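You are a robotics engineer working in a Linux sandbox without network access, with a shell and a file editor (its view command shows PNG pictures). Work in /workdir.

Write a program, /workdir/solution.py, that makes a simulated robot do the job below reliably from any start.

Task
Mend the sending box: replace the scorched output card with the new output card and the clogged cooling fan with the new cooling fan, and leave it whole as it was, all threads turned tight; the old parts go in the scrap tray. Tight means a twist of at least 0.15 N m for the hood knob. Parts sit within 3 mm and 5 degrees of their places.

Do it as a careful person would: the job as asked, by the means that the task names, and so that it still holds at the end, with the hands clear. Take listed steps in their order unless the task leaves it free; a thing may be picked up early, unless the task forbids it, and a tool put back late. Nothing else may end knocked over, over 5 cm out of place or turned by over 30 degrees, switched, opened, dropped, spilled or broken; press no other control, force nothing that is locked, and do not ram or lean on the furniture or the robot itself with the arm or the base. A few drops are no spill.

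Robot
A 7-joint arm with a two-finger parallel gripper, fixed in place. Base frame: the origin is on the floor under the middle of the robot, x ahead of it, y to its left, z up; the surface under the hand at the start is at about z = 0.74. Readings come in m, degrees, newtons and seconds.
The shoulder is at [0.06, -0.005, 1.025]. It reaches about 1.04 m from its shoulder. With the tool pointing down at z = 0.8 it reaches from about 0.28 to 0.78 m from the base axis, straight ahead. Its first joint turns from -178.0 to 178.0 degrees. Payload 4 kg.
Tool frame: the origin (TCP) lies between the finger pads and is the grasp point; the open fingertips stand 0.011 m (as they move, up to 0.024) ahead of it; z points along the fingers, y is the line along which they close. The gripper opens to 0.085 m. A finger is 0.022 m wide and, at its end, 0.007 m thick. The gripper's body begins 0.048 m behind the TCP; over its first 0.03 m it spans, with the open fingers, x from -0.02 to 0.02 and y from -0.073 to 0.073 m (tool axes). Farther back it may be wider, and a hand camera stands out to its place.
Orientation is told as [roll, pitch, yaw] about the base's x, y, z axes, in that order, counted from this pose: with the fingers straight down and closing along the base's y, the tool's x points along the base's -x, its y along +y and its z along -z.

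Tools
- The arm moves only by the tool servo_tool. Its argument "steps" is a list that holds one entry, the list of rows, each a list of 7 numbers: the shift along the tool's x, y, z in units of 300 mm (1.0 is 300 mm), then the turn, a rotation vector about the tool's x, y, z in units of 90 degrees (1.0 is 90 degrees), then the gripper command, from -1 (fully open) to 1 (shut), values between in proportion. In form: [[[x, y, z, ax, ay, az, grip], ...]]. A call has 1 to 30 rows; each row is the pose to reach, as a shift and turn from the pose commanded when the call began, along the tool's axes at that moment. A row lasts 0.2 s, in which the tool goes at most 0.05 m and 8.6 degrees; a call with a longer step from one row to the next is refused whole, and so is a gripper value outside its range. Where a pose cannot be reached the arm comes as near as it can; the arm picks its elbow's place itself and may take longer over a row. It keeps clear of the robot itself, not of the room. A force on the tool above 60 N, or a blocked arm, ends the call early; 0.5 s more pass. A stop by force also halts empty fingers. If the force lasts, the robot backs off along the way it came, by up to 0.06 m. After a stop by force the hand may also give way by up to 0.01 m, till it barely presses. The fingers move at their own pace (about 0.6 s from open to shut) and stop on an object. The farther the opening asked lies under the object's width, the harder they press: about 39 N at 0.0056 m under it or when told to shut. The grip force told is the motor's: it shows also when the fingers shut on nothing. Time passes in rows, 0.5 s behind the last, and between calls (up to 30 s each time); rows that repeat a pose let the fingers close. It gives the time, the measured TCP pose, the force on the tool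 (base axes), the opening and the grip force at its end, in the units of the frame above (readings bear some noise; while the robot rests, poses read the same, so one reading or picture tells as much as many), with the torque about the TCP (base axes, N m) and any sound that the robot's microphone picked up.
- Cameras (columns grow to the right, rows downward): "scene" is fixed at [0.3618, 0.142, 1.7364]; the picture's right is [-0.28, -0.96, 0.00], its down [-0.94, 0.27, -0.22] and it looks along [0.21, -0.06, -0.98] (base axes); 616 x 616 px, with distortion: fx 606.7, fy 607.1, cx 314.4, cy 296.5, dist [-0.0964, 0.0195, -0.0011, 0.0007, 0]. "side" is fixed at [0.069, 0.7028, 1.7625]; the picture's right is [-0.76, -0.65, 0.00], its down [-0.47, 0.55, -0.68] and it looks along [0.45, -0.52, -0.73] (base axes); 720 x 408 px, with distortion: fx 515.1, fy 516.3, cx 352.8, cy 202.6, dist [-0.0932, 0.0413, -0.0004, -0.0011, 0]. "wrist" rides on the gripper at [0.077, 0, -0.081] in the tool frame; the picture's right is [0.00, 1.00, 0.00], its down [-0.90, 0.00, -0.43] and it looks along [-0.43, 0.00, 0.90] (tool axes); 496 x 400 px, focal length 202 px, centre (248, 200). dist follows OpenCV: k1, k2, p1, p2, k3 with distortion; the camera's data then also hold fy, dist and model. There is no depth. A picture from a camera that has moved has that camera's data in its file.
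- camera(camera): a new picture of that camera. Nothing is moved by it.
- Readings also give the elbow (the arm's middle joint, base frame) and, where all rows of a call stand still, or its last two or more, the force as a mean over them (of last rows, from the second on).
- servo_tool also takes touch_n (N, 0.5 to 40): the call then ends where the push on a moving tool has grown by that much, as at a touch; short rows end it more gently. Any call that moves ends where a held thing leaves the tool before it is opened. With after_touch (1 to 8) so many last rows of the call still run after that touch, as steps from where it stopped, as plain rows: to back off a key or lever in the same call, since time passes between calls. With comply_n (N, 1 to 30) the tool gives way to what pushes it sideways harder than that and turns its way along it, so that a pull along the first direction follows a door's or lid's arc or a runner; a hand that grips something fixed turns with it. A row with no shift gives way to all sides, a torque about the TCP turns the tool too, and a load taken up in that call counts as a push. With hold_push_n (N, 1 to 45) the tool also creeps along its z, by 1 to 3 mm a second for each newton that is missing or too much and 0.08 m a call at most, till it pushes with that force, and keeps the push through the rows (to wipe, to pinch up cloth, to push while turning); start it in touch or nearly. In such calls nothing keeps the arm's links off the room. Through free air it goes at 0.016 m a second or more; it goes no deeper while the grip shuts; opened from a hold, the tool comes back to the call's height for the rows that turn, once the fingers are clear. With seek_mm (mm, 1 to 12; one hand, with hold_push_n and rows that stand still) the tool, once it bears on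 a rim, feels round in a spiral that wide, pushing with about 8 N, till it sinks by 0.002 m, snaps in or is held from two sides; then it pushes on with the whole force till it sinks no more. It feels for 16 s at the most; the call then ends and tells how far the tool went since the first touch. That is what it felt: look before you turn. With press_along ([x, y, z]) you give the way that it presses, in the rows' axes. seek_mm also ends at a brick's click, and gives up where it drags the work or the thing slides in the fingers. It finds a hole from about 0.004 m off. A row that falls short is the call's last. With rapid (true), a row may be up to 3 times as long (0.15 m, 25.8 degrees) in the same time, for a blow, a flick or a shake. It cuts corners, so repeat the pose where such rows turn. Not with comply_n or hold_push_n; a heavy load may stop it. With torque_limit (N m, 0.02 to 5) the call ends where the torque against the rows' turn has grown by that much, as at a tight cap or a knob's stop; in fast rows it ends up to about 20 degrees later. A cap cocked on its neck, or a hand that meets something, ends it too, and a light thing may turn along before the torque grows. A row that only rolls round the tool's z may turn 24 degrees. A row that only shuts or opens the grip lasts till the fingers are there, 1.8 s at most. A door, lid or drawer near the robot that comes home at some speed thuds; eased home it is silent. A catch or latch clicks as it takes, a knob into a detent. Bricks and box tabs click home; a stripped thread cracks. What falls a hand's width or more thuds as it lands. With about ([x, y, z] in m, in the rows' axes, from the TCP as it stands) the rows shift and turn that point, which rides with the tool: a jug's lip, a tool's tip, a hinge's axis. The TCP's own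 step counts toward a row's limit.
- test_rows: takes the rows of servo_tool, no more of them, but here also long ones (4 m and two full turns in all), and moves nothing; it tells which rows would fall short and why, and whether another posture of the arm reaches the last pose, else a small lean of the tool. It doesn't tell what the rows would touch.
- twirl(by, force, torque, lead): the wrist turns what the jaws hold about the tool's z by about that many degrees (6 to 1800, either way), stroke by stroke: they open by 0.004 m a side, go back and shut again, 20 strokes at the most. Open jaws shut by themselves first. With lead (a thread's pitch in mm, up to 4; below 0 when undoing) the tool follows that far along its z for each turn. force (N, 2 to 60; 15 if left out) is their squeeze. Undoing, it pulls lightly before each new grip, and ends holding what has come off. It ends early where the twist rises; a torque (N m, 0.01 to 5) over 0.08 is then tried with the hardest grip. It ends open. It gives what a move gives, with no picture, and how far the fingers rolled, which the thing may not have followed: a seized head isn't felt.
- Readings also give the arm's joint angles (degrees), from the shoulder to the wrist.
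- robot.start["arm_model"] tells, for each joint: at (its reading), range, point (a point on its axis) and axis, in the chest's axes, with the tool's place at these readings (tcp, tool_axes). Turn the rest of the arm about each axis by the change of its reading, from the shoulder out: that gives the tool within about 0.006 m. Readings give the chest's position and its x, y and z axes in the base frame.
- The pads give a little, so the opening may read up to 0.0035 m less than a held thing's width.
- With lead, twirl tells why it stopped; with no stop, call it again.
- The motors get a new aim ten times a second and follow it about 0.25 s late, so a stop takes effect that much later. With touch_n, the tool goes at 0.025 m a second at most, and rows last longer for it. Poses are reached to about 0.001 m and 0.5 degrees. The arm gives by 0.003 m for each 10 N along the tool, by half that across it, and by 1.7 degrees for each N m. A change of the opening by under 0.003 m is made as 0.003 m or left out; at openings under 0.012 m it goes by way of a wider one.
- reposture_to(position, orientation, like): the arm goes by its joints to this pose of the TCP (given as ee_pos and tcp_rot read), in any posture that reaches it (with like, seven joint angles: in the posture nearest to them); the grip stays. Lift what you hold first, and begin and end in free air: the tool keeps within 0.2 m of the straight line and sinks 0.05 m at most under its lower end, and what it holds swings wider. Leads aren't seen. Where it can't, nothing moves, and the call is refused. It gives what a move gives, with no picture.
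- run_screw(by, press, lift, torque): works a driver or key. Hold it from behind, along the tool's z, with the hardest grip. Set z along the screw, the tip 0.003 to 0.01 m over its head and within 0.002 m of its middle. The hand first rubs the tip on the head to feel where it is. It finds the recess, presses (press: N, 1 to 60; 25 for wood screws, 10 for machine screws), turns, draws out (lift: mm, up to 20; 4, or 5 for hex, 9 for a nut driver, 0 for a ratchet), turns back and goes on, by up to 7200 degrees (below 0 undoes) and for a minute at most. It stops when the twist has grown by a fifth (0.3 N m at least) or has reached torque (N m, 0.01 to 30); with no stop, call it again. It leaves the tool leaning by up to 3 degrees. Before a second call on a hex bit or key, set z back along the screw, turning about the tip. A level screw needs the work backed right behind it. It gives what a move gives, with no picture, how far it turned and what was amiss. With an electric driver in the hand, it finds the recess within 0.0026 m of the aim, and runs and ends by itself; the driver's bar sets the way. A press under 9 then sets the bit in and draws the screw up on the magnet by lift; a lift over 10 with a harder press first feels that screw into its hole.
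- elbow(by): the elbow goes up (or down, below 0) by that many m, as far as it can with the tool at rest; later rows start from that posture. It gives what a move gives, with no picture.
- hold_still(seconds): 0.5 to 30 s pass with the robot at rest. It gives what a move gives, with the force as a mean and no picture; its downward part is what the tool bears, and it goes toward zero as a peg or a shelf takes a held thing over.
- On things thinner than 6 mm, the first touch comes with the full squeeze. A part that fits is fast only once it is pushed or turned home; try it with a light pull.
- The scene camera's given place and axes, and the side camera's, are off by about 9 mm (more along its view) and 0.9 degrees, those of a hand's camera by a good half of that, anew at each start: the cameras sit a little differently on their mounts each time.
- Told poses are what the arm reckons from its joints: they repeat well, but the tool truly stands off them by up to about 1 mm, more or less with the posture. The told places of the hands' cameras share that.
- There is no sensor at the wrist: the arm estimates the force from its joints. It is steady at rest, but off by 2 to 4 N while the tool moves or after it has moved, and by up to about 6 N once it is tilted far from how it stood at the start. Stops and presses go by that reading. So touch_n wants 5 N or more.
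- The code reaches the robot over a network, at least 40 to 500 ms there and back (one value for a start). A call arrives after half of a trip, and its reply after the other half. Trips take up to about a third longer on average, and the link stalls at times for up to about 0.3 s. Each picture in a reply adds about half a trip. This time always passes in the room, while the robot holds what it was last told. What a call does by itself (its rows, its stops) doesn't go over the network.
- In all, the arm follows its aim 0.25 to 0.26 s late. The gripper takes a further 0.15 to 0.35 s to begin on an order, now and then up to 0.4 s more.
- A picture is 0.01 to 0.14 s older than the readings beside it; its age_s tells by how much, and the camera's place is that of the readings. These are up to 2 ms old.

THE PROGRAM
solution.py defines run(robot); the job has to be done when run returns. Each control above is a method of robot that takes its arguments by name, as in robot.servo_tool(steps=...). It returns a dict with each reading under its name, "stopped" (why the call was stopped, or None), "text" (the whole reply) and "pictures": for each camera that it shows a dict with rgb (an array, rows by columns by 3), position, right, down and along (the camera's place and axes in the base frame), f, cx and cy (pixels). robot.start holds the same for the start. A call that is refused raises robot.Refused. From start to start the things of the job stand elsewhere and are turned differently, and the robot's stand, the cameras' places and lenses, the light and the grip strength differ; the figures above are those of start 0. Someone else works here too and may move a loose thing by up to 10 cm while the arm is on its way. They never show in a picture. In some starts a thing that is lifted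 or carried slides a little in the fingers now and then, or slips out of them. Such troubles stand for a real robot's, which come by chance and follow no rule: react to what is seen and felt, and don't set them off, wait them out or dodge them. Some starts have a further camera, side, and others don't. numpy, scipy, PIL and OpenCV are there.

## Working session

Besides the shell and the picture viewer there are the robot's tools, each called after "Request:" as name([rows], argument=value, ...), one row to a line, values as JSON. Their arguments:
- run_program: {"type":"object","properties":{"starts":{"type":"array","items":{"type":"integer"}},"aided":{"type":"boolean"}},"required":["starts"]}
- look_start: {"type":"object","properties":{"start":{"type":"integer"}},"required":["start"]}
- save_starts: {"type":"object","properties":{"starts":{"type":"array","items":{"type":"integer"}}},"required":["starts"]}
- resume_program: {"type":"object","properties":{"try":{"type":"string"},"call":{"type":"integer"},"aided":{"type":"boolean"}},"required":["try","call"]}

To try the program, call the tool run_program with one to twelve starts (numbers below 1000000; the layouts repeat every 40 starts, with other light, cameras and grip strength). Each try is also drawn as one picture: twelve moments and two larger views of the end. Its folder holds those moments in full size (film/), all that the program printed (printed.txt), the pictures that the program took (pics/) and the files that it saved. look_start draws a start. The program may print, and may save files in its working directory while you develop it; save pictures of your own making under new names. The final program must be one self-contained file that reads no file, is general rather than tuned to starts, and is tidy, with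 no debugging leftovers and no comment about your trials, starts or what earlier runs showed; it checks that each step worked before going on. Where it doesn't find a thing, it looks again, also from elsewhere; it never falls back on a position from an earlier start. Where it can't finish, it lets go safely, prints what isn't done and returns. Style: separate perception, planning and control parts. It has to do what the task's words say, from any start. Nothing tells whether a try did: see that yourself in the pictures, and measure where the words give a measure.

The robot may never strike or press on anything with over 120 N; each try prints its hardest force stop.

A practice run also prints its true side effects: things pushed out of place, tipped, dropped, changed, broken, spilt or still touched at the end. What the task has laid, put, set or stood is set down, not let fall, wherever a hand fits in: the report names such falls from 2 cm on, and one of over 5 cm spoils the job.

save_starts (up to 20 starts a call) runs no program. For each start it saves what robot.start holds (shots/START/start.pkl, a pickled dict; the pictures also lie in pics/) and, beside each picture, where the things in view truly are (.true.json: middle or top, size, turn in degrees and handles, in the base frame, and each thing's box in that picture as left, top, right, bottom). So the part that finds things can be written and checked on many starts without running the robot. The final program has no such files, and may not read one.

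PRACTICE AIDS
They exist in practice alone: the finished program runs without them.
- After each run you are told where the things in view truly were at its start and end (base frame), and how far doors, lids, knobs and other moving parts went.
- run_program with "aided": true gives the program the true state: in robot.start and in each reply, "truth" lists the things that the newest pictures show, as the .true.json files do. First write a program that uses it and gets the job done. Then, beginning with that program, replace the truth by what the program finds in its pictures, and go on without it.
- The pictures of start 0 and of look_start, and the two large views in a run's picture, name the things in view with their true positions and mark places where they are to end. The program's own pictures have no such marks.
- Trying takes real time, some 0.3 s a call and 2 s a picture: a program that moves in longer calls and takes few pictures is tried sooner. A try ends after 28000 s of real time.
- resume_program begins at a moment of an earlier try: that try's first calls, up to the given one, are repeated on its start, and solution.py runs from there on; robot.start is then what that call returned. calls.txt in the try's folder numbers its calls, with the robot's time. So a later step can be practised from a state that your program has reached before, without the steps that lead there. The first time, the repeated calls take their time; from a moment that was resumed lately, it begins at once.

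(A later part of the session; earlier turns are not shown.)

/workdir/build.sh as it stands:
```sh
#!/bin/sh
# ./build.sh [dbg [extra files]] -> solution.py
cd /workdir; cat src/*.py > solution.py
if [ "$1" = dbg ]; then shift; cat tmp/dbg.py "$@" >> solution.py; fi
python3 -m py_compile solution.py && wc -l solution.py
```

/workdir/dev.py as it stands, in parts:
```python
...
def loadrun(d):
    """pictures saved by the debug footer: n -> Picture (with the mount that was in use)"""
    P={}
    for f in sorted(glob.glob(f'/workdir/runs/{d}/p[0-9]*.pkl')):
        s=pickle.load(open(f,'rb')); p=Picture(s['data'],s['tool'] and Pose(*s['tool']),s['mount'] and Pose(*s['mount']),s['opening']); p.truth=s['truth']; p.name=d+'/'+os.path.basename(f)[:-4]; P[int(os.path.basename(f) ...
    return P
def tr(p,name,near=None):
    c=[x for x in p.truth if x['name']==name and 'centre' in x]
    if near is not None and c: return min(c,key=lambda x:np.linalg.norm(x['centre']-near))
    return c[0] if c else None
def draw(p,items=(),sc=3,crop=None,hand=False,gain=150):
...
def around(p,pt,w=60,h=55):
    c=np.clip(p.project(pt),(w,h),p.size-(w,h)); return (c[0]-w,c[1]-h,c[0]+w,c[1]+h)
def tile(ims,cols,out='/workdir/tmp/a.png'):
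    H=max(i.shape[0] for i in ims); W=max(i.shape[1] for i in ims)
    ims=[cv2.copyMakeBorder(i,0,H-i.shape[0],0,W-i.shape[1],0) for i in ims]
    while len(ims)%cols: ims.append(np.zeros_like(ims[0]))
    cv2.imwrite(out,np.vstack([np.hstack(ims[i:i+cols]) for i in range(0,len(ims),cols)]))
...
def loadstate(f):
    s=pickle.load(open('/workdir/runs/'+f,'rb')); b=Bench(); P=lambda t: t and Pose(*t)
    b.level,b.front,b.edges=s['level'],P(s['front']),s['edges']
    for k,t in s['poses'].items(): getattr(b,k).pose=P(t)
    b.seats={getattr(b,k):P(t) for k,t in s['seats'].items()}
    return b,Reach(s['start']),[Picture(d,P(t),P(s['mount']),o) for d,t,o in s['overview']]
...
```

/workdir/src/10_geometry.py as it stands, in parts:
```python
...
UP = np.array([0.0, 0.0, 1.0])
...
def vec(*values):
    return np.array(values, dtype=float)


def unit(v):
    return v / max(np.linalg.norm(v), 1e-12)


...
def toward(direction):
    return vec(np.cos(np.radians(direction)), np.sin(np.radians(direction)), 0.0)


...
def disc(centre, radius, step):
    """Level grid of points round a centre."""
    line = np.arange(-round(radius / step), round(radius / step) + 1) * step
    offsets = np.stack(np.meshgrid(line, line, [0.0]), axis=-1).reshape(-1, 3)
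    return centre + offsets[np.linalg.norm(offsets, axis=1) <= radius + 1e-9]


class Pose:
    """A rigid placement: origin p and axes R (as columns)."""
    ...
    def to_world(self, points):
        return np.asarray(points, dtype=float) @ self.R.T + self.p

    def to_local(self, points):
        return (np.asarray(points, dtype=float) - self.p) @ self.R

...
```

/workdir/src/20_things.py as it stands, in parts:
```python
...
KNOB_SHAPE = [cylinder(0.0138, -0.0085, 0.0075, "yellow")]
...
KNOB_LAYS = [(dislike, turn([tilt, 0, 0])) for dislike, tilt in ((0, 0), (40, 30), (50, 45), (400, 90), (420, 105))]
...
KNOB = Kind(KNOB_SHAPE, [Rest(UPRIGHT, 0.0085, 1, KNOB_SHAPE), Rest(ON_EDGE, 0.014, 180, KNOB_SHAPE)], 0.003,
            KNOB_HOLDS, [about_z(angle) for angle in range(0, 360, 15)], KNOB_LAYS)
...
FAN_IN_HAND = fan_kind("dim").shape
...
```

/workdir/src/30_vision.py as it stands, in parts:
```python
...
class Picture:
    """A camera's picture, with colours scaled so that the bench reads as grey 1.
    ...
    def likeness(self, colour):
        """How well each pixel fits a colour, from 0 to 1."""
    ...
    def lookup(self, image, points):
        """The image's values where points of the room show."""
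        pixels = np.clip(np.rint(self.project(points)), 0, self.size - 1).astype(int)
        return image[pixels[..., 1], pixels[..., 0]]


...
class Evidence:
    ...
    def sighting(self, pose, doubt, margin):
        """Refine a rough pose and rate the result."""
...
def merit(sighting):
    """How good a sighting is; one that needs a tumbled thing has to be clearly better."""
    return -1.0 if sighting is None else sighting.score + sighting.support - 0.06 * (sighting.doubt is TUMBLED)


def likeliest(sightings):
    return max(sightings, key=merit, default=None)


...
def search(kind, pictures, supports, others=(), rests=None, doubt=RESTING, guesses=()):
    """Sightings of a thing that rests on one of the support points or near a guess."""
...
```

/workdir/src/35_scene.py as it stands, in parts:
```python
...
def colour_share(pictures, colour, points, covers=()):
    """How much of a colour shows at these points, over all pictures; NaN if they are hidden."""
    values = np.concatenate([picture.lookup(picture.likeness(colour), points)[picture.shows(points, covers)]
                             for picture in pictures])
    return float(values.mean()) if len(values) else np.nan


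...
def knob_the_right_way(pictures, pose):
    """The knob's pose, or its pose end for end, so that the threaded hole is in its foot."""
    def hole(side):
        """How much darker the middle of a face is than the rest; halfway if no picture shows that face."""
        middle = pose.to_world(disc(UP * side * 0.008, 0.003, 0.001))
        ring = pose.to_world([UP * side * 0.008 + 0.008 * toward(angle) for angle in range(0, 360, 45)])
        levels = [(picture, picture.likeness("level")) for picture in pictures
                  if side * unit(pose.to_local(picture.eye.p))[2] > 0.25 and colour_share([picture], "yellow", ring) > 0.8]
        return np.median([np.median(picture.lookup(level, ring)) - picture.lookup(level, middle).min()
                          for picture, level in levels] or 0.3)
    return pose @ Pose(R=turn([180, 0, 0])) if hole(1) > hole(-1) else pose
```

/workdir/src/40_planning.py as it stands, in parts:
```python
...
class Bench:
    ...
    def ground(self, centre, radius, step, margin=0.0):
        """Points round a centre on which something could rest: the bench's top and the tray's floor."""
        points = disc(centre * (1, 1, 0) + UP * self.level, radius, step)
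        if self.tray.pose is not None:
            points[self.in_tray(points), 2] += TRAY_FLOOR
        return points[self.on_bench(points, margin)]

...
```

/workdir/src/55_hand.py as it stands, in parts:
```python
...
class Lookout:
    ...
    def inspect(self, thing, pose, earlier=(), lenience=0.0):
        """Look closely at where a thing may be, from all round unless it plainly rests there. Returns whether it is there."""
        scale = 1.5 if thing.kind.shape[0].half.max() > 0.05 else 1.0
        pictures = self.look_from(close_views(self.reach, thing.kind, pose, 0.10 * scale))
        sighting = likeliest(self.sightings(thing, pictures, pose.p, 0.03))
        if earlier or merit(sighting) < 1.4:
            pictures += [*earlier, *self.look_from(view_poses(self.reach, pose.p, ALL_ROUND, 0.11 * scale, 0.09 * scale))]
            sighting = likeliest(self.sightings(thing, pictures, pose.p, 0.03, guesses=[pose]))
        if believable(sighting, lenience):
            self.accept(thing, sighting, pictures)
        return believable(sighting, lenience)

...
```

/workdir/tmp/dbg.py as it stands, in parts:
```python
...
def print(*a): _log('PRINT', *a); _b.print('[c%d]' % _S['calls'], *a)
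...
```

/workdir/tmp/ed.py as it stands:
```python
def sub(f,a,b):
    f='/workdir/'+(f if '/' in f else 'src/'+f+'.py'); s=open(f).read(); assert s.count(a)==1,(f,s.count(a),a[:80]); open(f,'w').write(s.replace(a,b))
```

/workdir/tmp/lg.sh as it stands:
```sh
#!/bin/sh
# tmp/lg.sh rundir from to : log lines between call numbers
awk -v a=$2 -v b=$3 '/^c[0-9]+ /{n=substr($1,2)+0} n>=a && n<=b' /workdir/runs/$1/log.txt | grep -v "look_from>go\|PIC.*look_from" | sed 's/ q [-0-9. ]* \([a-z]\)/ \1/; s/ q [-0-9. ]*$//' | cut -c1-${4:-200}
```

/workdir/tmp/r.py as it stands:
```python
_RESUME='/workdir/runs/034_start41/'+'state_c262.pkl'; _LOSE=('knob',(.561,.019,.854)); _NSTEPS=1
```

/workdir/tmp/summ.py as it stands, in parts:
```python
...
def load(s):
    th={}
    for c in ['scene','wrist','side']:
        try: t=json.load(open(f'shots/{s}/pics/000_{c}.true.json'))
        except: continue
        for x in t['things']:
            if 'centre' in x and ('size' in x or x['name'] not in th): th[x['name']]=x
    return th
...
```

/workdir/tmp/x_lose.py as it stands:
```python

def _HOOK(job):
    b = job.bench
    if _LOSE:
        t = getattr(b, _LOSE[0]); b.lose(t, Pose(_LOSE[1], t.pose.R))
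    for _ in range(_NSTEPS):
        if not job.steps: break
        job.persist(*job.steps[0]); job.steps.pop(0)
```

```bash
cd /workdir; tmp/lg.sh 036_start41 20 80 210 | grep -v "close_in\|genexpr\|PIC\|measure_box\|lift" | sed 's/_job_work>_HOOK>//; s/fit_knob>fetch>pick_up>//'; cat > tmp/kn.py <<'E'
import pickle,glob,sys
seen=[]
for f in sorted(glob.glob(f'/workdir/runs/{sys.argv[1]}/p[0-9]*.pkl')):
    s=pickle.load(open(f,'rb')); t=[t for t in s['truth'] or [] if t['name']==sys.argv[2] and 'centre' in t]
    if t and (not seen or seen[-1][1:]!=(t[0]['centre'],t[0].get('tilt'))): seen.append((f[-7:-4],t[0]['centre'],t[0].get('tilt')))
print(seen[:14])
E
./py tmp/kn.py 036_start41 'hood knob'
```

```text
    search KNOB [537.6  18.4 747.2] y-1.0 t0.0 score 0.89 supp 0.77 1.6s
    search_tumbled KNOB [537.8  18.3 747.1] y4.8 t5.1 score 0.88 supp 0.76 20.2s
    plan_move hood knob None 0.0s
    plan_move hood knob w 28/44 dislike 794 yaw -31 lean [-23.15 -38.59] 3.0s
c21 t904 take>reach_for>go [0.4947, 0.0442, 0.7967] [0.2, -44.9, -31.3] F [-0.3, -0.3, 2.2] w 0.0445 0.1
c26 t910 take>close_on>close_on>set_opening [0.5225, 0.0279, 0.7658] [0.2, -44.9, -31.3] F [0.0, 1.2, 1.8] w 0.0281 44.5
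c28 t918 empty_hand>park>lower>go [0.4958, -0.003, 0.8116] [0.3, 30.1, -89.6] F [0.1, 0.3, 0.1] w 0.0281 44.6
c29 t923 empty_hand>park>lower>feel [0.4956, -0.0034, 0.7771] [0.3, 30.1, -89.7] F [-0.6, -1.5, 0.7] w 0.0281 44.6 stopped in row 21: TOUCH
    height_over 0.3 off [-0.03  0.23]
c30 t925 empty_hand>park>let_go>set_opening [0.4956, -0.0034, 0.7771] [0.3, 30.1, -89.6] F [-0.5, -1.4, 0.4] w 0.0437 0.1
c31 t927 empty_hand>park>let_go [0.4962, -0.0261, 0.8161] [0.3, 30.1, -89.7] F [-1.4, 1.3, -3.2] w 0.0437 0.0
    search KNOB [495.8   4.2 753.2] y0.6 t90.0 score 1.00 supp 0.96 0.4s
    plan_move hood knob None 0.0s
    plan_move hood knob w 28/44 dislike 118 yaw 91 lean [45.    0.51] 1.4s
c37 t947 take>reach_for>go [0.4963, -0.041, 0.7984] [0.0, -44.9, 90.6] F [-1.4, -0.9, -1.6] w 0.0441 0.1
c42 t953 take>close_on>close_on>set_opening [0.4956, -0.0091, 0.7664] [0.0, -44.9, 90.6] F [-1.6, -1.3, -0.1] w 0.0281 44.9
c44 t963 empty_hand>park>lower>go [0.4953, -0.0002, 0.8641] [0.0, 0.0, -161.4] F [0.3, -0.2, -0.9] w 0.0281 44.5
c45 t969 empty_hand>park>lower>go [0.4956, 0.0102, 0.8265] [-0.2, 0.2, -45.0] F [0.5, -1.8, 0.4] w 0.0281 44.4
c46 t970 empty_hand>park>lower>go [0.4952, 0.0098, 0.8086] [-0.2, 0.1, -45.0] F [-0.6, -0.1, 0.2] w 0.0281 43.7
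c47 t975 empty_hand>park>lower>feel [0.4955, 0.0103, 0.7744] [-0.2, 0.2, -45.0] F [0.3, -0.2, 1.2] w 0.0281 45.0 stopped in row 20: TOUCH
    height_over 0.7 off [-0.1   0.23]
c48 t976 empty_hand>park>let_go>set_opening [0.4955, 0.0103, 0.7744] [-0.2, 0.2, -45.0] F [0.4, -0.6, 0.8] w 0.0437 0.2
c49 t978 empty_hand>park>let_go [0.4956, 0.01, 0.8195] [-0.2, 0.1, -45.0] F [0.3, 1.2, -3.2] w 0.0437 0.0
    search KNOB [507.7   3.4 746.9] y0.7 t0.0 score 0.99 supp 0.70 0.3s
    plan_move hood knob None 0.0s
    plan_move hood knob w 28/44 dislike 786 yaw 121 lean [-25.8  -15.31] 3.4s
c54 t994 take>reach_for>go [0.4905, 0.0316, 0.8047] [-0.2, 30.0, 120.7] F [-0.9, 0.8, 2.1] w 0.0441 0.2
c59 t1000 take>close_on>close_on>set_opening [0.5027, 0.014, 0.7666] [-0.2, 30.1, 120.7] F [1.2, 1.9, 3.9] w 0.0277 44.5
c61 t1010 empty_hand>park>lower>go [0.4832, -0.0022, 0.8248] [0.3, -45.1, 44.9] F [-1.1, 0.5, 0.5] w 0.0277 44.4
c62 t1011 empty_hand>park>lower>go [0.4842, -0.0017, 0.806] [0.2, -44.9, 45.0] F [-1.3, 1.0, 0.7] w 0.0277 44.5
c63 t1016 empty_hand>park>lower>feel [0.4834, -0.0018, 0.7705] [0.3, -44.9, 44.9] F [-0.2, 0.8, 0.1] w 0.0273 44.5 stopped in row 21: TOUCH
    height_over -0.4 off [ 0.46 -0.39]
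c64 t1018 empty_hand>park>let_go>set_opening [0.4835, -0.0019, 0.7705] [0.2, -44.9, 45.0] F [0.3, 0.8, -0.1] w 0.0441 0.0
c65 t1020 empty_hand>park>let_go [0.461, -0.0251, 0.8026] [0.2, -44.9, 45.0] F [-0.6, 0.2, -0.7] w 0.0445 0.1
    search KNOB [492.8   5.3 753. ] y134.2 t90.0 score 1.00 supp 1.00 0.4s
    plan_move hood knob None 0.0s
    plan_move hood knob w 28/44 dislike 83 yaw -142 lean [ 40.09 -24.39] 1.2s
c72 t1044 take>reach_for>go [0.4724, -0.0273, 0.8607] [-11.9, 11.7, -168.1] F [0.1, 1.3, -1.1] w 0.0437 0.0
c73 t1048 take>reach_for>go [0.4659, -0.0387, 0.8009] [-21.0, 43.2, -150.4] F [-0.3, 0.5, 1.2] w 0.0437 0.1
c78 t1054 take>close_on>close_on>set_opening [0.4823, -0.0114, 0.7701] [-20.9, 43.2, -150.4] F [-1.4, -1.9, 0.9] w 0.0277 44.9
c80 t1060 empty_hand>park>lower>go [0.4814, -0.0089, 0.8682] [-15.8, 12.4, -177.5] F [0.7, -1.6, -0.9] w 0.0 33.1 heard: thud | stopped in row 14: the held thing left the 
PRINT screw the hood knob on tight: the held thing slipped out of the fingers
[('001', [0.537, 0.018, 0.748], 180), ('012', [0.495, 0.005, 0.754], 90), ('015', [0.507, 0.003, 0.748], 180), ('018', [0.492, 0.005, 0.754], 90), ('021', [0.492, 0.005, 0.782], 90), ('031', [0.434, 0.08, 0.749], 180), ('049', [0.486, 0.011, 0.754], 90), ('052', [0.502, -0.002, 0.748], 180), ('055', [0.491, 0.005, 0.754], 90), ('058', [0.494, 0.009, 0.754], 90), ('063', [0.495, 0.003, 0.748], 180), ('066', [0.494, 0.002, 0.754], 90), ('069', [0.494, 0.011, 0.754], 90), ('072', [0.495, 0.004, 0.748], 180)]
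```

```bash
cd /workdir && cat > tmp/t.py <<'E'
exec(open('/workdir/dev.py').read())
P=loadrun('036_start41'); b,reach,survey=loadstate('034_start41/state_c262.pkl')
ims=[]
for g in ((12,13),(18,19),(49,50),(55,56)):
    ps=[P[n] for n in g]; t=tr(ps[0],'hood knob')
    s=likeliest(search(KNOB,ps,b.ground(vec(*t['centre']),.02,.003))); pose=s.pose
    for p in ps:
        im=draw(p,[(KNOB_SHAPE,pose)],5,None,gain=170)
        out=[]
        for side in (1,-1):
            face=UP*side*.008; f=side*unit(pose.to_local(p.eye.p))[2]
            ring=pose.to_world([face+.008*toward(a) for a in range(0,360,45)]); mid=pose.to_world(disc(face,.003,.001)); L=p.likeness('level')
            out.append('%d facing %.2f yellow %.2f hole %.2f'%(side,f,colour_share([p],'yellow',ring),np.median(p.lookup(L,ring))-p.lookup(L,mid).min()))
        print(p.name,out)
        x0,y0,x1,y1=around(p,pose.p,24,24); ims.append(im[int(y0*5):int(y1*5),int(x0*5):int(x1*5)])
    print(pose.R[:,2],knob_the_right_way(ps,pose).R[:,2])
tile(ims,4)
E
./py tmp/t.py
```

```text
036_start41/p012 ['1 facing 0.18 yellow 0.40 hole 0.13', '-1 facing -0.18 yellow 1.00 hole 0.08']
036_start41/p013 ['1 facing 0.23 yellow 0.66 hole 0.13', '-1 facing -0.23 yellow 1.00 hole 0.02']
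[ 0.011 -1.    -0.   ] [ 0.011 -1.    -0.   ]
036_start41/p018 ['1 facing -0.36 yellow 1.00 hole 0.03', '-1 facing 0.36 yellow 1.00 hole 0.15']
036_start41/p019 ['1 facing -0.17 yellow 0.99 hole 0.03', '-1 facing 0.17 yellow 0.81 hole 0.06']
[0.717 0.697 0.   ] [-0.717 -0.697 -0.   ]
036_start41/p049 ['1 facing -0.36 yellow 1.00 hole 0.06', '-1 facing 0.36 yellow 1.00 hole 0.15']
036_start41/p050 ['1 facing -0.17 yellow 0.98 hole 0.04', '-1 facing 0.17 yellow 0.76 hole 0.08']
[0.717 0.697 0.   ] [-0.717 -0.697 -0.   ]
036_start41/p055 ['1 facing -0.36 yellow 1.00 hole 0.04', '-1 facing 0.36 yellow 1.00 hole 0.35']
036_start41/p056 ['1 facing -0.17 yellow 1.00 hole 0.06', '-1 facing 0.17 yellow 0.78 hole 0.09']
[0.716 0.699 0.   ] [0.716 0.699 0.   ]
```

View /workdir/tmp/a.png

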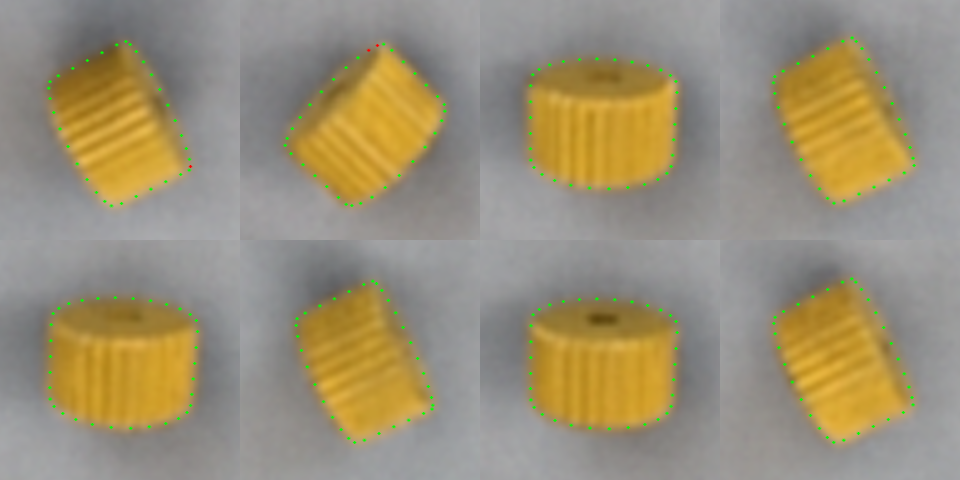

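```bash
cd /workdir && cat > tmp/e.py <<'E'
exec(open('/workdir/tmp/ed.py').read())
sub('55_hand','''        if earlier or merit(sighting) < 1.4:
''','''        if earlier or merit(sighting) < 1.4 or thing is self.bench.knob and sighting.pose.tilt > 20:
''')
sub('35_scene','''for picture, level in levels] or 0.3)''','''for picture, level in levels] or 0.12)''')
sub('35_scene','''"""How much darker the middle of a face is than the rest; halfway if no picture shows that face."""''','''"""How much darker the middle of a face is than the rest; a little if no picture shows that face."""''')
E
python3 tmp/e.py; cat > tmp/t.py <<'E'
exec(open('/workdir/dev.py').read())
import re
vals=[]
for d in sorted(glob.glob('/workdir/runs/0[23][3467]_start*')):
    if not os.path.exists(d+'/log.txt') or int(d.split('/')[-1][:3])<26: continue
    ns=[int(m[1]) for m in re.finditer(r'PIC (\d+) fit_knob>fetch>find>inspect',open(d+'/log.txt').read())][:2]
    for n in ns:
        s=pickle.load(open(f'{d}/p{n:03d}.pkl','rb')); p=Picture(s['data'],Pose(*s['tool']),Pose(*s['mount']),s['opening']); p.truth=s['truth']; t=tr(p,'hood knob')
        if not t or t['tilt']>5: continue
        pose=Pose(t['centre']); face=UP*.008; L=p.likeness('level')
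        ring=pose.to_world([face+.008*toward(a) for a in range(0,360,45)]); mid=pose.to_world(disc(face,.003,.001))
        vals.append(np.median(p.lookup(L,ring))-p.lookup(L,mid).min())
print(np.sort(vals)[-10:],len(vals))
E
./py tmp/t.py; ./build.sh dbg tmp/r.py tmp/x_lose.py
```

```text
[0.02  0.02  0.021 0.022 0.023 0.025 0.025 0.026 0.027 0.033] 62
2135 solution.py
```

Request:
resume_program(try="034_start41", call=278, aided=true)

```text
start 41: the program ran to its end; ended at 1237 s after 86 calls; force stops 0; side effects: none; picture: runs/037_start41/film.png
truly, at the start (base frame, m): cooling fan middle [0.74, 0.087, 0.765], turned 163.0 degrees; sending box hood middle [0.625, 0.03, 0.787], turned -90.0 degrees; output card middle [0.708, 0.222, 0.766], turned -108.0 degrees; hood knob middle [0.625, 0.03, 0.835], turned -90.0 degrees; scrap tray top [0.63, -0.205, 0.744], turned -90.0 degrees; sending box middle [0.625, 0.03, 0.788], turned -90.0 degrees
truly, at the end (base frame, m): sending box hood middle [0.624, 0.03, 0.787], turned -89.0 degrees; hood knob middle [0.624, 0.03, 0.835], turned -29.0 degrees; scorched output card middle [0.669, -0.206, 0.747], turned 180.0 degrees; clogged cooling fan middle [0.593, -0.205, 0.769], turned 0.0 degrees; scrap tray top [0.63, -0.205, 0.744], turned -90.0 degrees; sending box middle [0.624, 0.03, 0.788], turned -89.0 degrees; module puller middle [0.76, 0.01, 0.772], turned 180.0 degrees; spares holder middle [0.708, 0.222, 0.751], turned -107.0 degrees; scrap tray middle [0.63, -0.205, 0.755], turned -90.0 degrees; sending box leaflet middle [0.935, -0.004, 0.873], turned -80.0 degrees
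[c85] The box is mended.
```

```bash
cd /workdir
echo "_RESUME='/workdir/runs/029_start57/state_c57.pkl'; _LOSE=('old_card',(.738,-.111,.877)); _NSTEPS=1" > tmp/r.py; ./build.sh dbg tmp/r.py tmp/x_lose.py
```

```text
2135 solution.py
```

Request:
resume_program(try="029_start57", call=71, aided=true)

```text
start 57: the program ran to its end; ended at 480 s after 38 calls; force stops 0; side effects: none; picture: runs/038_start57/film.png
truly, at the start (base frame, m): cooling fan middle [0.635, 0.167, 0.765], turned 79.0 degrees; sending box hood middle [0.725, 0.03, 0.787], turned -90.0 degrees; output card middle [0.824, 0.198, 0.766], turned -80.0 degrees; hood knob middle [0.725, 0.03, 0.835], turned -90.0 degrees; scrap tray top [0.73, -0.205, 0.744], turned -90.0 degrees; sending box middle [0.725, 0.03, 0.788], turned -90.0 degrees
truly, at the end (base frame, m): cooling fan middle [0.635, 0.167, 0.765], turned 79.0 degrees; sending box hood middle [0.549, -0.131, 0.78], turned 89.0 degrees; output card middle [0.749, 0.076, 0.779], turned -89.0 degrees; output card middle [0.824, 0.198, 0.766], turned -80.0 degrees; hood knob middle [0.595, 0.009, 0.748], turned -93.0 degrees; scorched output card middle [0.768, -0.181, 0.747], turned 0.0 degrees; clogged cooling fan middle [0.725, -0.032, 0.78], turned -89.0 degrees; scrap tray top [0.73, -0.205, 0.744], turned -90.0 degrees; scrap tray middle [0.73, -0.205, 0.755], turned -90.0 degrees; sending box middle [0.724, 0.03, 0.788], turned -89.0 degrees; module puller middle [0.86, 0.01, 0.772], turned 180.0 degrees; cloth middle [0.712, -0.47, 0.762], its own corners [[0.605, -0.424, 0.745], [0.656, -0.494, 0.741], [0.756, -0.557, 0.741], [0.717, -0.411, 0.742]], 23% lying open
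[c37] The box is mended.
```

```bash
cd /workdir && echo "_DROP={'scorched card in':0.6,'new card':0.7,'clogged':0.6,'new fan':0.7}; _SEED=2" > tmp/r.py && ./build.sh dbg tmp/r.py tmp/x_inject.py
```

```text
2149 solution.py
```

Request:
run_program(starts=[76,77,78,79,83,85,86,87], aided=true)

```text
start 76: the program ran to its end; ended at 952 s after 258 calls; force stops 0; side effects: none; picture: runs/039_start76/film.png
truly, at the start (base frame, m): cooling fan middle [0.537, 0.227, 0.765], turned 74.0 degrees; sending box hood middle [0.625, 0.03, 0.787], turned -90.0 degrees; output card middle [0.7, 0.192, 0.766], turned -82.0 degrees; hood knob middle [0.625, 0.03, 0.835], turned -90.0 degrees; scrap tray top [0.63, -0.205, 0.744], turned -90.0 degrees; sending box middle [0.625, 0.03, 0.788], turned -90.0 degrees; module puller middle [0.76, 0.01, 0.772], turned 180.0 degrees; spares holder middle [0.7, 0.192, 0.751], turned -82.0 degrees; scrap tray middle [0.63, -0.205, 0.755], turned -90.0 degrees
truly, at the end (base frame, m): cooling fan middle [0.625, -0.031, 0.78], turned -90.0 degrees; sending box hood middle [0.625, 0.03, 0.787], turned -90.0 degrees; output card middle [0.599, 0.076, 0.779], turned -90.0 degrees; hood knob middle [0.625, 0.03, 0.835], turned 56.0 degrees; scorched output card middle [0.665, -0.228, 0.747], turned -170.0 degrees; clogged cooling fan middle [0.592, -0.206, 0.769], turned 0.0 degrees; scrap tray top [0.63, -0.205, 0.744], turned -90.0 degrees; sending box middle [0.625, 0.03, 0.788], turned -90.0 degrees; module puller middle [0.76, 0.01, 0.772], turned 180.0 degrees; spares holder middle [0.7, 0.192, 0.751], turned -83.0 degrees; sending box leaflet middle [0.906, 0.111, 0.873], turned -86.0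 degrees; scrap tray middle [0.63, -0.205, 0.755], turned -90.0 degrees
[c47] take off the hood: the held thing slipped out of the fingers
[c100] put the scorched card in the scrap tray: injected drop of scorched card
[c257] The box is mended.

start 77: the program ran to its end; ended at 1130 s after 362 calls; force stops 0; side effects: none; picture: runs/039_start77/film.png
truly, at the start (base frame, m): cooling fan middle [0.715, 0.125, 0.765], turned 133.0 degrees; sending box hood middle [0.725, -0.07, 0.787], turned -90.0 degrees; output card middle [0.639, 0.172, 0.766], turned -77.0 degrees; hood knob middle [0.725, -0.07, 0.835], turned -90.0 degrees; scrap tray top [0.73, -0.305, 0.744], turned -90.0 degrees
truly, at the end (base frame, m): cooling fan middle [0.715, 0.125, 0.765], turned 133.0 degrees; sending box hood middle [0.559, -0.305, 0.78], turned -90.0 degrees; output card middle [0.746, -0.024, 0.779], turned -89.0 degrees; output card middle [0.572, 0.01, 0.743], turned 135.0 degrees; hood knob middle [0.597, -0.09, 0.748], turned -90.0 degrees; scorched output card middle [0.692, -0.308, 0.747], turned -2.0 degrees; clogged cooling fan middle [0.723, -0.132, 0.78], turned -88.0 degrees; scrap tray top [0.73, -0.305, 0.744], turned -90.0 degrees; sending box middle [0.721, -0.071, 0.788], turned -89.0 degrees; spares holder middle [0.64, 0.172, 0.751], turned -77.0 degrees; module puller middle [0.86, -0.09, 0.772], turned 180.0 degrees; scrap tray middle [0.73, -0.305, 0.755], turned -90.0 degrees
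[c90] fit the new card: injected drop of new card
[c142] The new card did not go in.
[c170] The new card did not go in.
[c176] fit the new card: the new card sits too awkwardly in the fingers
[c231] The new card did not go in.
[c236] fit the new card: the new card sits too awkwardly in the fingers
[c237] fit the new card: the held thing slipped out of the fingers
[c290] The new card did not go in.
[c295] fit the new card: the new card sits too awkwardly in the fingers
[c351] The new card did not go in.
[c356] fit the new card: the new card sits too awkwardly in the fingers
[c356] Giving up: could not fit the new card. Not done: fit the new card; put the clogged fan in the scrap tray; fit the new fan; put the hood back; screw the hood knob on tight.

start 78: the program ran to its end; ended at 647 s after 143 calls; force stops 0; side effects: sender card worn was dropped, not set down; picture: runs/039_start78/film.png
truly, at the start (base frame, m): cooling fan middle [0.478, 0.088, 0.765], turned 13.0 degrees; sending box hood middle [0.575, 0.08, 0.787], turned -90.0 degrees; output card middle [0.495, 0.246, 0.766], turned -63.0 degrees; hood knob middle [0.575, 0.08, 0.835], turned -90.0 degrees; scrap tray top [0.58, -0.155, 0.744], turned -90.0 degrees; cloth middle [0.562, -0.42, 0.762], its own corners [[0.455, -0.374, 0.745], [0.506, -0.444, 0.741], [0.606, -0.507, 0.741], [0.567, -0.361, 0.742]], 23% lying open; scrap tray middle [0.58, -0.155, 0.755], turned -90.0 degrees
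truly, at the end (base frame, m): cooling fan middle [0.478, 0.088, 0.765], turned 13.0 degrees; sending box hood middle [0.422, -0.222, 0.78], turned 89.0 degrees; output card middle [0.6, 0.126, 0.779], turned -89.0 degrees; output card middle [0.495, 0.246, 0.766], turned -63.0 degrees; hood knob middle [0.408, 0.059, 0.748], turned 75.0 degrees; scorched output card middle [0.549, 0.127, 0.783], turned -89.0 degrees; clogged cooling fan middle [0.575, 0.018, 0.78], turned -89.0 degrees; scrap tray top [0.58, -0.155, 0.744], turned -90.0 degrees; scrap tray middle [0.58, -0.155, 0.755], turned -90.0 degrees; cloth middle [0.562, -0.42, 0.762], its own corners [[0.455, -0.374, 0.745], [0.506, -0.444, 0.741], [0.606, -0.507, 0.741], [0.567, -0.361, 0.742]], 23% lying open
[c69] put the scorched card in the scrap tray: injected drop of scorched card
[c94] put the scorched card in the scrap tray: the scorched card or something near it is no longer where it was
[c106] put the scorched card in the scrap tray: there is no way to grip the scorched card
[c118] put the scorched card in the scrap tray: there is no way to grip the scorched card
[c130] put the scorched card in the scrap tray: there is no way to grip the scorched card
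[c142] put the scorched card in the scrap tray: there is no way to grip the scorched card
[c142] Giving up: could not put the scorched card in the scrap tray. Not done: put the scorched card in the scrap tray; fit the new card; put the clogged fan in the scrap tray; fit the new fan; put the hood back; screw the hood knob on tight.

start 79: the program ran to its end; ended at 1028 s after 273 calls; force stops 0; side effects: sender fan worn was dropped, not set down; picture: runs/039_start79/film.png
truly, at the start (base frame, m): cooling fan middle [0.662, 0.168, 0.765], turned 64.0 degrees; sending box hood middle [0.675, -0.02, 0.787], turned -90.0 degrees; output card middle [0.584, 0.152, 0.766], turned -91.0 degrees; hood knob middle [0.675, -0.02, 0.835], turned -90.0 degrees; scrap tray top [0.68, -0.255, 0.744], turned -90.0 degrees; spares holder middle [0.584, 0.152, 0.751], turned -91.0 degrees; sending box middle [0.675, -0.02, 0.788], turned -90.0 degrees
truly, at the end (base frame, m): cooling fan middle [0.675, -0.082, 0.78], turned 90.0 degrees; sending box hood middle [0.674, -0.02, 0.787], turned -90.0 degrees; output card middle [0.648, 0.025, 0.779], turned -90.0 degrees; hood knob middle [0.675, -0.02, 0.835], turned -106.0 degrees; scorched output card middle [0.704, -0.273, 0.747], turned -159.0 degrees; clogged cooling fan middle [0.636, -0.251, 0.769], turned 6.0 degrees; scrap tray top [0.68, -0.255, 0.744], turned -90.0 degrees; sending box middle [0.675, -0.02, 0.788], turned -90.0 degrees; module puller middle [0.81, -0.04, 0.772], turned 180.0 degrees; spares holder middle [0.585, 0.152, 0.751], turned -91.0 degrees; sending box leaflet middle [0.955, -0.035, 0.873], turned -89.0 degrees; scrap tray middle [0.68, -0.255, 0.755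], turned -90.0 degrees
[c68] put the scorched card in the scrap tray: injected drop of scorched card
[c135] put the clogged fan in the scrap tray: injected drop of clogged fan
[c171] fit the new fan: injected drop of new fan
[c272] The box is mended.

start 83: the program ran to its end; ended at 1517 s after 455 calls; force stops 0; side effects: none; picture: runs/039_start83/film.png
truly, at the start (base frame, m): cooling fan middle [0.572, 0.14, 0.765], turned -50.0 degrees; sending box hood middle [0.575, -0.02, 0.787], turned -90.0 degrees; output card middle [0.705, 0.226, 0.766], turned -55.0 degrees; hood knob middle [0.575, -0.02, 0.835], turned -90.0 degrees; scrap tray top [0.58, -0.255, 0.744], turned -90.0 degrees; sending box middle [0.575, -0.02, 0.788], turned -90.0 degrees; module puller middle [0.71, -0.04, 0.772], turned 180.0 degrees; scrap tray middle [0.58, -0.255, 0.755], turned -90.0 degrees
truly, at the end (base frame, m): cooling fan middle [0.572, 0.14, 0.765], turned -50.0 degrees; sending box hood middle [0.408, -0.255, 0.78], turned -90.0 degrees; output card middle [0.6, 0.026, 0.779], turned -89.0 degrees; output card middle [0.396, 0.049, 0.743], turned -5.0 degrees; hood knob middle [0.445, -0.04, 0.748], turned 81.0 degrees; scorched output card middle [0.617, -0.256, 0.747], turned 178.0 degrees; clogged cooling fan middle [0.575, -0.082, 0.78], turned -89.0 degrees; scrap tray top [0.58, -0.255, 0.744], turned -90.0 degrees; sending box middle [0.574, -0.02, 0.788], turned -89.0 degrees; module puller middle [0.71, -0.04, 0.772], turned 180.0 degrees; scrap tray middle [0.58, -0.255, 0.755], turned -90.0 degrees; spares holder middle [0.705, 0.226, 0.751], turned -55.0 degrees
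[c66] put the scorched card in the scrap tray: the held thing slipped out of the fingers
[c122] fit the new card: injected drop of new card
[c147] fit the new card: the new card or something near it is no longer where it was
[c244] fit the new card: there is no way to grip the new card
[c313] fit the new card: there is no way to grip the new card
[c383] fit the new card: there is no way to grip the new card
[c454] fit the new card: there is no way to grip the new card
[c454] Giving up: could not fit the new card. Not done: fit the new card; put the clogged fan in the scrap tray; fit the new fan; put the hood back; screw the hood knob on tight.

start 85: the program ran to its end; ended at 1217 s after 320 calls; force stops 0; side effects: none; picture: runs/039_start85/film.png
truly, at the start (base frame, m): cooling fan middle [0.617, 0.221, 0.765], turned -119.0 degrees; sending box hood middle [0.675, -0.07, 0.787], turned -90.0 degrees; output card middle [0.792, 0.17, 0.766], turned -73.0 degrees; hood knob middle [0.675, -0.07, 0.835], turned -90.0 degrees; scrap tray top [0.68, -0.305, 0.744], turned -90.0 degrees; sending box middle [0.675, -0.07, 0.788], turned -90.0 degrees; module puller middle [0.81, -0.09, 0.772], turned 180.0 degrees
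truly, at the end (base frame, m): cooling fan middle [0.675, -0.132, 0.78], turned 90.0 degrees; sending box hood middle [0.675, -0.07, 0.787], turned -89.0 degrees; output card middle [0.648, -0.025, 0.778], turned -89.0 degrees; hood knob middle [0.674, -0.07, 0.835], turned -100.0 degrees; scorched output card middle [0.717, -0.306, 0.747], turned 0.0 degrees; clogged cooling fan middle [0.642, -0.306, 0.751], turned -18.0 degrees; scrap tray top [0.68, -0.305, 0.744], turned -90.0 degrees; sending box middle [0.674, -0.07, 0.788], turned -89.0 degrees; module puller middle [0.81, -0.09, 0.772], turned 180.0 degrees; scrap tray middle [0.68, -0.305, 0.755], turned -90.0 degrees; sending box leaflet middle [0.975, -0.154, 0.873], turned -90.0 degrees; spares holder middle [0.791, 0.169, 0.751], turned -74.0 degrees
[c91] fit the new card: injected drop of new card
[c153] put the clogged fan in the scrap tray: injected drop of clogged fan
[c206] fit the new fan: injected drop of new fan
[c319] The box is mended.

start 86: the program ran to its end; ended at 1614 s after 551 calls; force stops 0; side effects: sender fan on the floor; picture: runs/039_start86/film.png
truly, at the start (base frame, m): cooling fan middle [0.485, 0.197, 0.765], turned -8.0 degrees; sending box hood middle [0.675, 0.03, 0.787], turned -90.0 degrees; output card middle [0.663, 0.212, 0.766], turned -93.0 degrees; hood knob middle [0.675, 0.03, 0.835], turned -90.0 degrees; scrap tray top [0.68, -0.205, 0.744], turned -90.0 degrees; sending box middle [0.675, 0.03, 0.788], turned -90.0 degrees; spares holder middle [0.662, 0.212, 0.751], turned -93.0 degrees; scrap tray middle [0.68, -0.205, 0.755], turned -90.0 degrees
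truly, at the end (base frame, m): 
[c70] put the scorched card in the scrap tray: injected drop of scorched card
[c124] fit the new card: injected drop of new card
[c210] put the clogged fan in the scrap tray: injected drop of clogged fan
[c262] fit the new fan: the held thing slipped out of the fingers
[c294] fit the new fan: the held thing slipped out of the fingers
[c324] fit the new fan: the held thing slipped out of the fingers
[c391] fit the new fan: the new fan or something near it is no longer where it was
[c470] fit the new fan: the new fan or something near it is no longer where it was
[c550] fit the new fan: the new fan or something near it is no longer where it was
[c550] Giving up: could not fit the new fan. Not done: fit the new fan; put the hood back; screw the hood knob on tight.

start 87: the program ran to its end; ended at 1095 s after 253 calls; force stops 0; side effects: none; picture: runs/039_start87/film.png
truly, at the start (base frame, m): cooling fan middle [0.54, 0.089, 0.765], turned -66.0 degrees; sending box hood middle [0.675, 0.03, 0.787], turned -90.0 degrees; output card middle [0.744, 0.254, 0.766], turned -114.0 degrees; hood knob middle [0.675, 0.03, 0.835], turned -90.0 degrees; scrap tray top [0.68, -0.205, 0.744], turned -90.0 degrees; sending box middle [0.675, 0.03, 0.788], turned -90.0 degrees; scrap tray middle [0.68, -0.205, 0.755], turned -90.0 degrees
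truly, at the end (base frame, m): cooling fan middle [0.675, -0.032, 0.78], turned -90.0 degrees; sending box hood middle [0.675, 0.03, 0.787], turned -90.0 degrees; output card middle [0.648, 0.076, 0.779], turned -90.0 degrees; hood knob middle [0.675, 0.03, 0.835], turned -60.0 degrees; scorched output card middle [0.653, -0.205, 0.747], turned 91.0 degrees; clogged cooling fan middle [0.719, -0.205, 0.769], turned 0.0 degrees; scrap tray top [0.68, -0.205, 0.744], turned -90.0 degrees; sending box middle [0.675, 0.03, 0.788], turned -90.0 degrees; module puller middle [0.81, 0.01, 0.772], turned 180.0 degrees; sending box leaflet middle [0.968, 0.085, 0.873], turned -88.0 degrees; spares holder middle [0.744, 0.254, 0.751], turned -113.0 degrees; scrap tray middle [0.68, -0.205, 0.755], turned -90.0 degrees
[c71] put the scorched card in the scrap tray: injected drop of scorched card
[c252] The box is mended.
```

```bash
cd /workdir; cat > tmp/s.sh <<'E'
#!/bin/sh
/workdir/tmp/lg.sh $1 $2 $3 ${4:-200} | grep -v "close_in\|genexpr\|PIC\|measure_box\|lift\|let_go" | sed 's/_job_work>_HOOK>//; s/fit_[a-z]*>fetch>pick_up>//; s/>_drop_follow//; s/ t[0-9]* / /; s/close_on>close_on>set_opening/close/; s/take>reach_for>//; s/empty_hand>park>//; s/ [0-9.]*s$//; s/stopped in row [0-9]*: //'
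E
chmod +x tmp/s.sh; tmp/s.sh 039_start77 100 180 210; ./py tmp/kn.py 039_start77 'output card'
```

```text
    search NEW_CARD [651.7  59.6 743.2] y155.8 t84.0 score 0.95 supp 1.00
    search_tumbled NEW_CARD [651.7  59.6 743.3] y-21.7 t83.8 score 0.95 supp 0.99
    search NEW_CARD [651.6  59.8 743.1] y155.8 t84.0 score 0.98 supp 0.99
    search NEW_CARD [651.6  59.7 743.1] y155.8 t84.0 score 0.94 supp 0.99
    search_tumbled NEW_CARD [651.6  59.7 743.1] y158.3 t83.9 score 0.94 supp 0.99
    plan_move new card w 56/68 dislike 93 yaw 156 lean [-13.97 -30.99]
c113 go [0.616, 0.076, 0.8] [-0.2, 34.1, 155.6] F [0.3, 1.3, 3.3] w 0.0683 0.0
c118 take>close [0.6391, 0.0654, 0.7631] [0.2, 33.9, 155.9] F [0.2, 0.6, 0.3] w 0.0561 41.3
c120 fit_part>hover>go [0.6626, 0.0154, 0.8709] [-0.7, 0.1, 69.0] F [-0.4, 0.7, 1.3] w 0.0561 41.9
c121 fit_part>hover>go [0.6808, -0.024, 0.839] [-0.4, -50.2, 0.6] F [-0.4, 1.2, 1.3] w 0.0561 41.2
    pose_in_hand NEW_CARD [ 0.4  0.2 23.8] moved [ 0.17  0.16 -0.52] rot [ 0.05  0.29 -0.02] supp 1.00 n 42 spread [0.25 0.27 1.3 ]
c123 fit_part>hover [0.6821, -0.0244, 0.8132] [0.1, -50.5, 0.7] F [1.2, -0.8, 2.2] w 0.0561 42.2
c125 fit_part [0.6831, -0.024, 0.8103] [0.1, -50.5, 0.8] F [1.6, -0.1, 2.8] w 0.0561 42.0
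c126 fit_part>push_card_home>feel [0.6837, -0.0238, 0.801] [0.0, -50.5, 0.8] F [0.6, -0.1, 2.2] w 0.0561 41.8 TOUCH
    height_over 7.4 off [-0.47 -0.2 ]
c127 fit_part>push_card_home>press [0.6833, -0.024, 0.8009] [0.0, -50.7, 0.9] F [-0.2, 0.0, 5.6] w 0.0561 41.6
c128 fit_part>push_card_home>press [0.6834, -0.024, 0.8009] [0.0, -50.9, 0.9] F [-1.6, -0.5, 8.1] w 0.0561 41.4
c129 fit_part>push_card_home>press [0.6837, -0.0238, 0.8009] [-0.1, -50.7, 0.4] F [-2.3, -1.0, 10.5] w 0.0561 41.9
c130 fit_part>push_card_home>press [0.684, -0.0238, 0.8009] [0.0, -50.9, 0.4] F [-3.7, 0.2, 14.0] w 0.0561 41.9
c131 fit_part>push_card_home>press [0.684, -0.0238, 0.8008] [-0.1, -51.2, 0.4] F [-2.9, 0.3, 15.4] w 0.0561 41.6
c132 fit_part>push_card_home>press [0.6846, -0.0241, 0.8005] [-0.1, -51.4, 0.5] F [-3.1, 0.2, 17.9] w 0.0561 42.1
c133 fit_part>push_card_home>press [0.6863, -0.024, 0.8004] [-0.1, -51.7, 0.5] F [-1.9, 0.4, 19.5] w 0.0561 41.6
c134 fit_part>push_card_home>press [0.6867, -0.024, 0.8003] [-0.1, -51.9, 0.5] F [-1.3, -0.2, 22.5] w 0.0561 42.0
c135 fit_part>push_card_home>press [0.6879, -0.0241, 0.7999] [-0.1, -52.1, 0.5] F [-1.1, -0.2, 23.9] w 0.0561 41.3
c136 fit_part>push_card_home>press [0.6887, -0.0241, 0.7996] [-0.1, -52.4, 0.5] F [0.0, 0.5, 27.0] w 0.0561 42.5
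c137 fit_part>push_card_home>press [0.6902, -0.0239, 0.7993] [-0.2, -52.6, 0.6] F [1.1, 0.2, 27.7] w 0.0561 42.0
c138 fit_part>push_card_home>press [0.6913, -0.0241, 0.7988] [-0.2, -52.8, 0.6] F [2.1, 1.0, 28.2] w 0.0561 41.9
c139 fit_part>push_card_home>press [0.693, -0.024, 0.7982] [-0.3, -53.1, 0.7] F [3.2, 1.0, 29.0] w 0.0561 42.0
c140 fit_part>push_card_home>press [0.6945, -0.024, 0.7973] [-0.5, -53.3, 0.8] F [5.9, 1.4, 29.9] w 0.0561 41.6
c141 fit_part>push_card_home>press [0.6958, -0.024, 0.7963] [-0.5, -53.5, 0.8] F [8.7, 1.4, 31.7] w 0.0561 41.6
c142 fit_part>push_card_home>press [0.6956, -0.024, 0.7964] [-0.4, -53.1, 0.7] F [13.2, 1.4, 19.3] w 0.0561 42.1
PRINT The new card did not go in.
c144 fit_part>measure_grip>go>unwind [0.6836, -0.0235, 1.0201] [0.3, -50.3, 0.2] F [1.1, 1.7, 0.5] w 0.0561 42.0
c145 fit_part>measure_grip>go>unwind>reposture [0.4778, -0.0173, 1.0753] [-0.1, -0.3, 178.4] F [-0.6, 0.7, 0.5] w 0.0561 41.9
c146 fit_part>measure_grip>go [0.5698, 0.0063, 0.8958] [0.0, -0.3, -23.3] F [-0.6, 0.2, 0.5] w 0.0561 41.6
c147 fit_part>measure_grip>go [0.5842, 0.0093, 0.8298] [0.0, -0.3, 0.6] F [0.2, 0.5, 1.7] w 0.0561 41.7
    pose_in_hand NEW_CARD [-0.2  0.1 21.9] moved [-0.56 -0.01 -1.87] rot [0.01 5.8  0.04] supp 1.00 n 84 spread [0.2  0.3  1.93]
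c149 fit_part>hover>go [0.619, -0.0013, 0.8697] [1.7, 1.3, -124.3] F [0.9, -0.1, 0.1] w 0.0561 41.7
c150 fit_part>hover>go [0.658, -0.0149, 0.8707] [-12.0, 0.3, 91.9] F [0.2, 0.6, 0.9] w 0.0561 42.1
c151 fit_part>hover>go [0.6834, -0.0234, 0.8101] [-0.2, -56.1, 0.8] F [0.8, 1.7, 1.2] w 0.0561 41.8
c153 fit_part [0.6838, -0.0245, 0.8074] [-0.2, -56.1, 0.8] F [0.9, 1.4, 2.3] w 0.0561 42.0
c154 fit_part>push_card_home>feel [0.6829, -0.0239, 0.7954] [-0.3, -56.3, 0.9] F [-0.4, 1.4, 1.3] w 0.0561 41.6 TOUCH
    height_over 5.2 off [ 0.59 -0.14]
c155 fit_part>push_card_home>press [0.6828, -0.0239, 0.7954] [-0.4, -56.5, 1.0] F [-1.8, 1.2, 3.8] w 0.0561 41.6
c156 fit_part>push_card_home>press [0.6827, -0.0239, 0.7953] [-0.5, -56.6, 1.1] F [-3.0, 1.2, 6.8] w 0.0561 41.7
c157 fit_part>push_card_home>press [0.6829, -0.0241, 0.7947] [-0.5, -56.8, 1.1] F [-2.7, 0.4, 9.4] w 0.0561 40.9
c158 fit_part>push_card_home>press [0.6831, -0.024, 0.7939] [-0.4, -56.8, 1.2] F [-1.8, 0.1, 10.9] w 0.0561 41.6
c159 fit_part>push_card_home>press [0.6833, -0.024, 0.7936] [-0.4, -56.9, 1.3] F [-2.8, -0.2, 13.0] w 0.0561 41.5
c160 fit_part>push_card_home>press [0.6842, -0.0241, 0.7932] [-0.4, -57.1, 1.3] F [-3.5, -1.3, 15.1] w 0.0561 42.0
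c161 fit_part>push_card_home>press [0.6852, -0.024, 0.7925] [-0.5, -57.4, 1.3] F [-3.4, -1.4, 19.7] w 0.0561 41.8
c162 fit_part>push_card_home>press [0.686, -0.024, 0.792] [-0.6, -57.6, 1.4] F [-1.4, 2.1, 20.0] w 0.0561 42.1
c163 fit_part>push_card_home>press [0.687, -0.0237, 0.7913] [-0.7, -57.9, 1.4] F [-0.4, 1.2, 20.5] w 0.0561 42.0
c164 fit_part>push_card_home>press [0.6873, -0.0239, 0.7906] [-0.8, -58.1, 1.5] F [2.2, 1.8, 23.8] w 0.0561 41.8
c165 fit_part>push_card_home>press [0.6875, -0.024, 0.7902] [-0.7, -58.2, 1.4] F [1.5, 0.2, 24.1] w 0.0561 42.2
c166 fit_part>push_card_home>press [0.6879, -0.0239, 0.7901] [-0.6, -58.3, 1.3] F [-0.4, 2.0, 27.6] w 0.0561 42.0
c167 fit_part>push_card_home>press [0.6879, -0.0239, 0.7899] [-0.6, -58.5, 1.3] F [-1.3, 2.5, 29.8] w 0.0561 42.1
c168 fit_part>push_card_home>press [0.688, -0.0239, 0.7897] [-0.7, -58.7, 1.4] F [-2.6, 1.7, 33.0] w 0.0561 41.8
c169 fit_part>push_card_home>press [0.6879, -0.0239, 0.7893] [-0.8, -58.9, 1.5] F [-2.9, 0.9, 35.6] w 0.0561 42.1
c170 fit_part>push_card_home>press [0.688, -0.0239, 0.7894] [-0.7, -58.2, 1.3] F [5.1, 3.6, 20.7] w 0.0561 41.4
PRINT The new card did not go in.
c172 fit_part>measure_grip>go>unwind [0.6824, -0.0237, 1.0197] [-0.2, -56.2, 0.9] F [-0.2, 0.4, 0.5] w 0.0561 41.7
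c173 fit_part>measure_grip>go>unwind>reposture [0.477, -0.0175, 1.0751] [-0.1, -0.1, 178.1] F [0.9, -1.1, 0.5] w 0.0561 41.5
c174 fit_part>measure_grip>go [0.5708, 0.0074, 0.8875] [0.0, 0.0, -22.7] F [0.9, 1.6, 3.1] w 0.0561 41.5
c175 fit_part>measure_grip>go [0.5837, 0.0101, 0.8293] [-0.2, 0.0, 0.8] F [0.3, -0.5, 0.7] w 0.0561 41.2
    pose_in_hand NEW_CARD [-0.3  0.1 22.5] moved [-0.07 -0.01  0.59] rot [ 0.    7.49 -0.01] supp 1.00 n 87 spread [0.19 0.3  0.94]
PRINT fit the new card: the new card sits too awkwardly in the fingers
c177 empty_hand>lower_as_held>go [0.584, 0.011, 0.808] [-0.2, 0.0, 0.8] F [0.6, 1.3, 1.6] w 0.0561 41.5
c178 empty_hand>lower_as_held>feel [0.5844, 0.0109, 0.7696] [0.0, -0.2, 0.8] F [2.1, 0.4, 1.3] w 0.0561 41.8 TOUCH
[('001', [0.639, 0.172, 0.766], 1), ('016', [0.751, -0.024, 0.779], 0), ('021', [0.639, 0.172, 0.766], 1), ('024', [0.75, -0.024, 0.779], 0), ('026', [0.639, 0.172, 0.766], 1), ('027', [0.75, -0.024, 0.779], 0), ('042', [0.746, -0.024, 0.779], 0), ('045', [0.584, 0.01, 0.743], 84), ('046', [0.746, -0.024, 0.779], 0), ('047', [0.585, 0.011, 0.743], 84), ('048', [0.746, -0.024, 0.779], 0), ('050', [0.697, -0.026, 0.798], 1), ('051', [0.746, -0.024, 0.779], 0), ('057', [0.571, 0.006, 0.743], 84)]
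```

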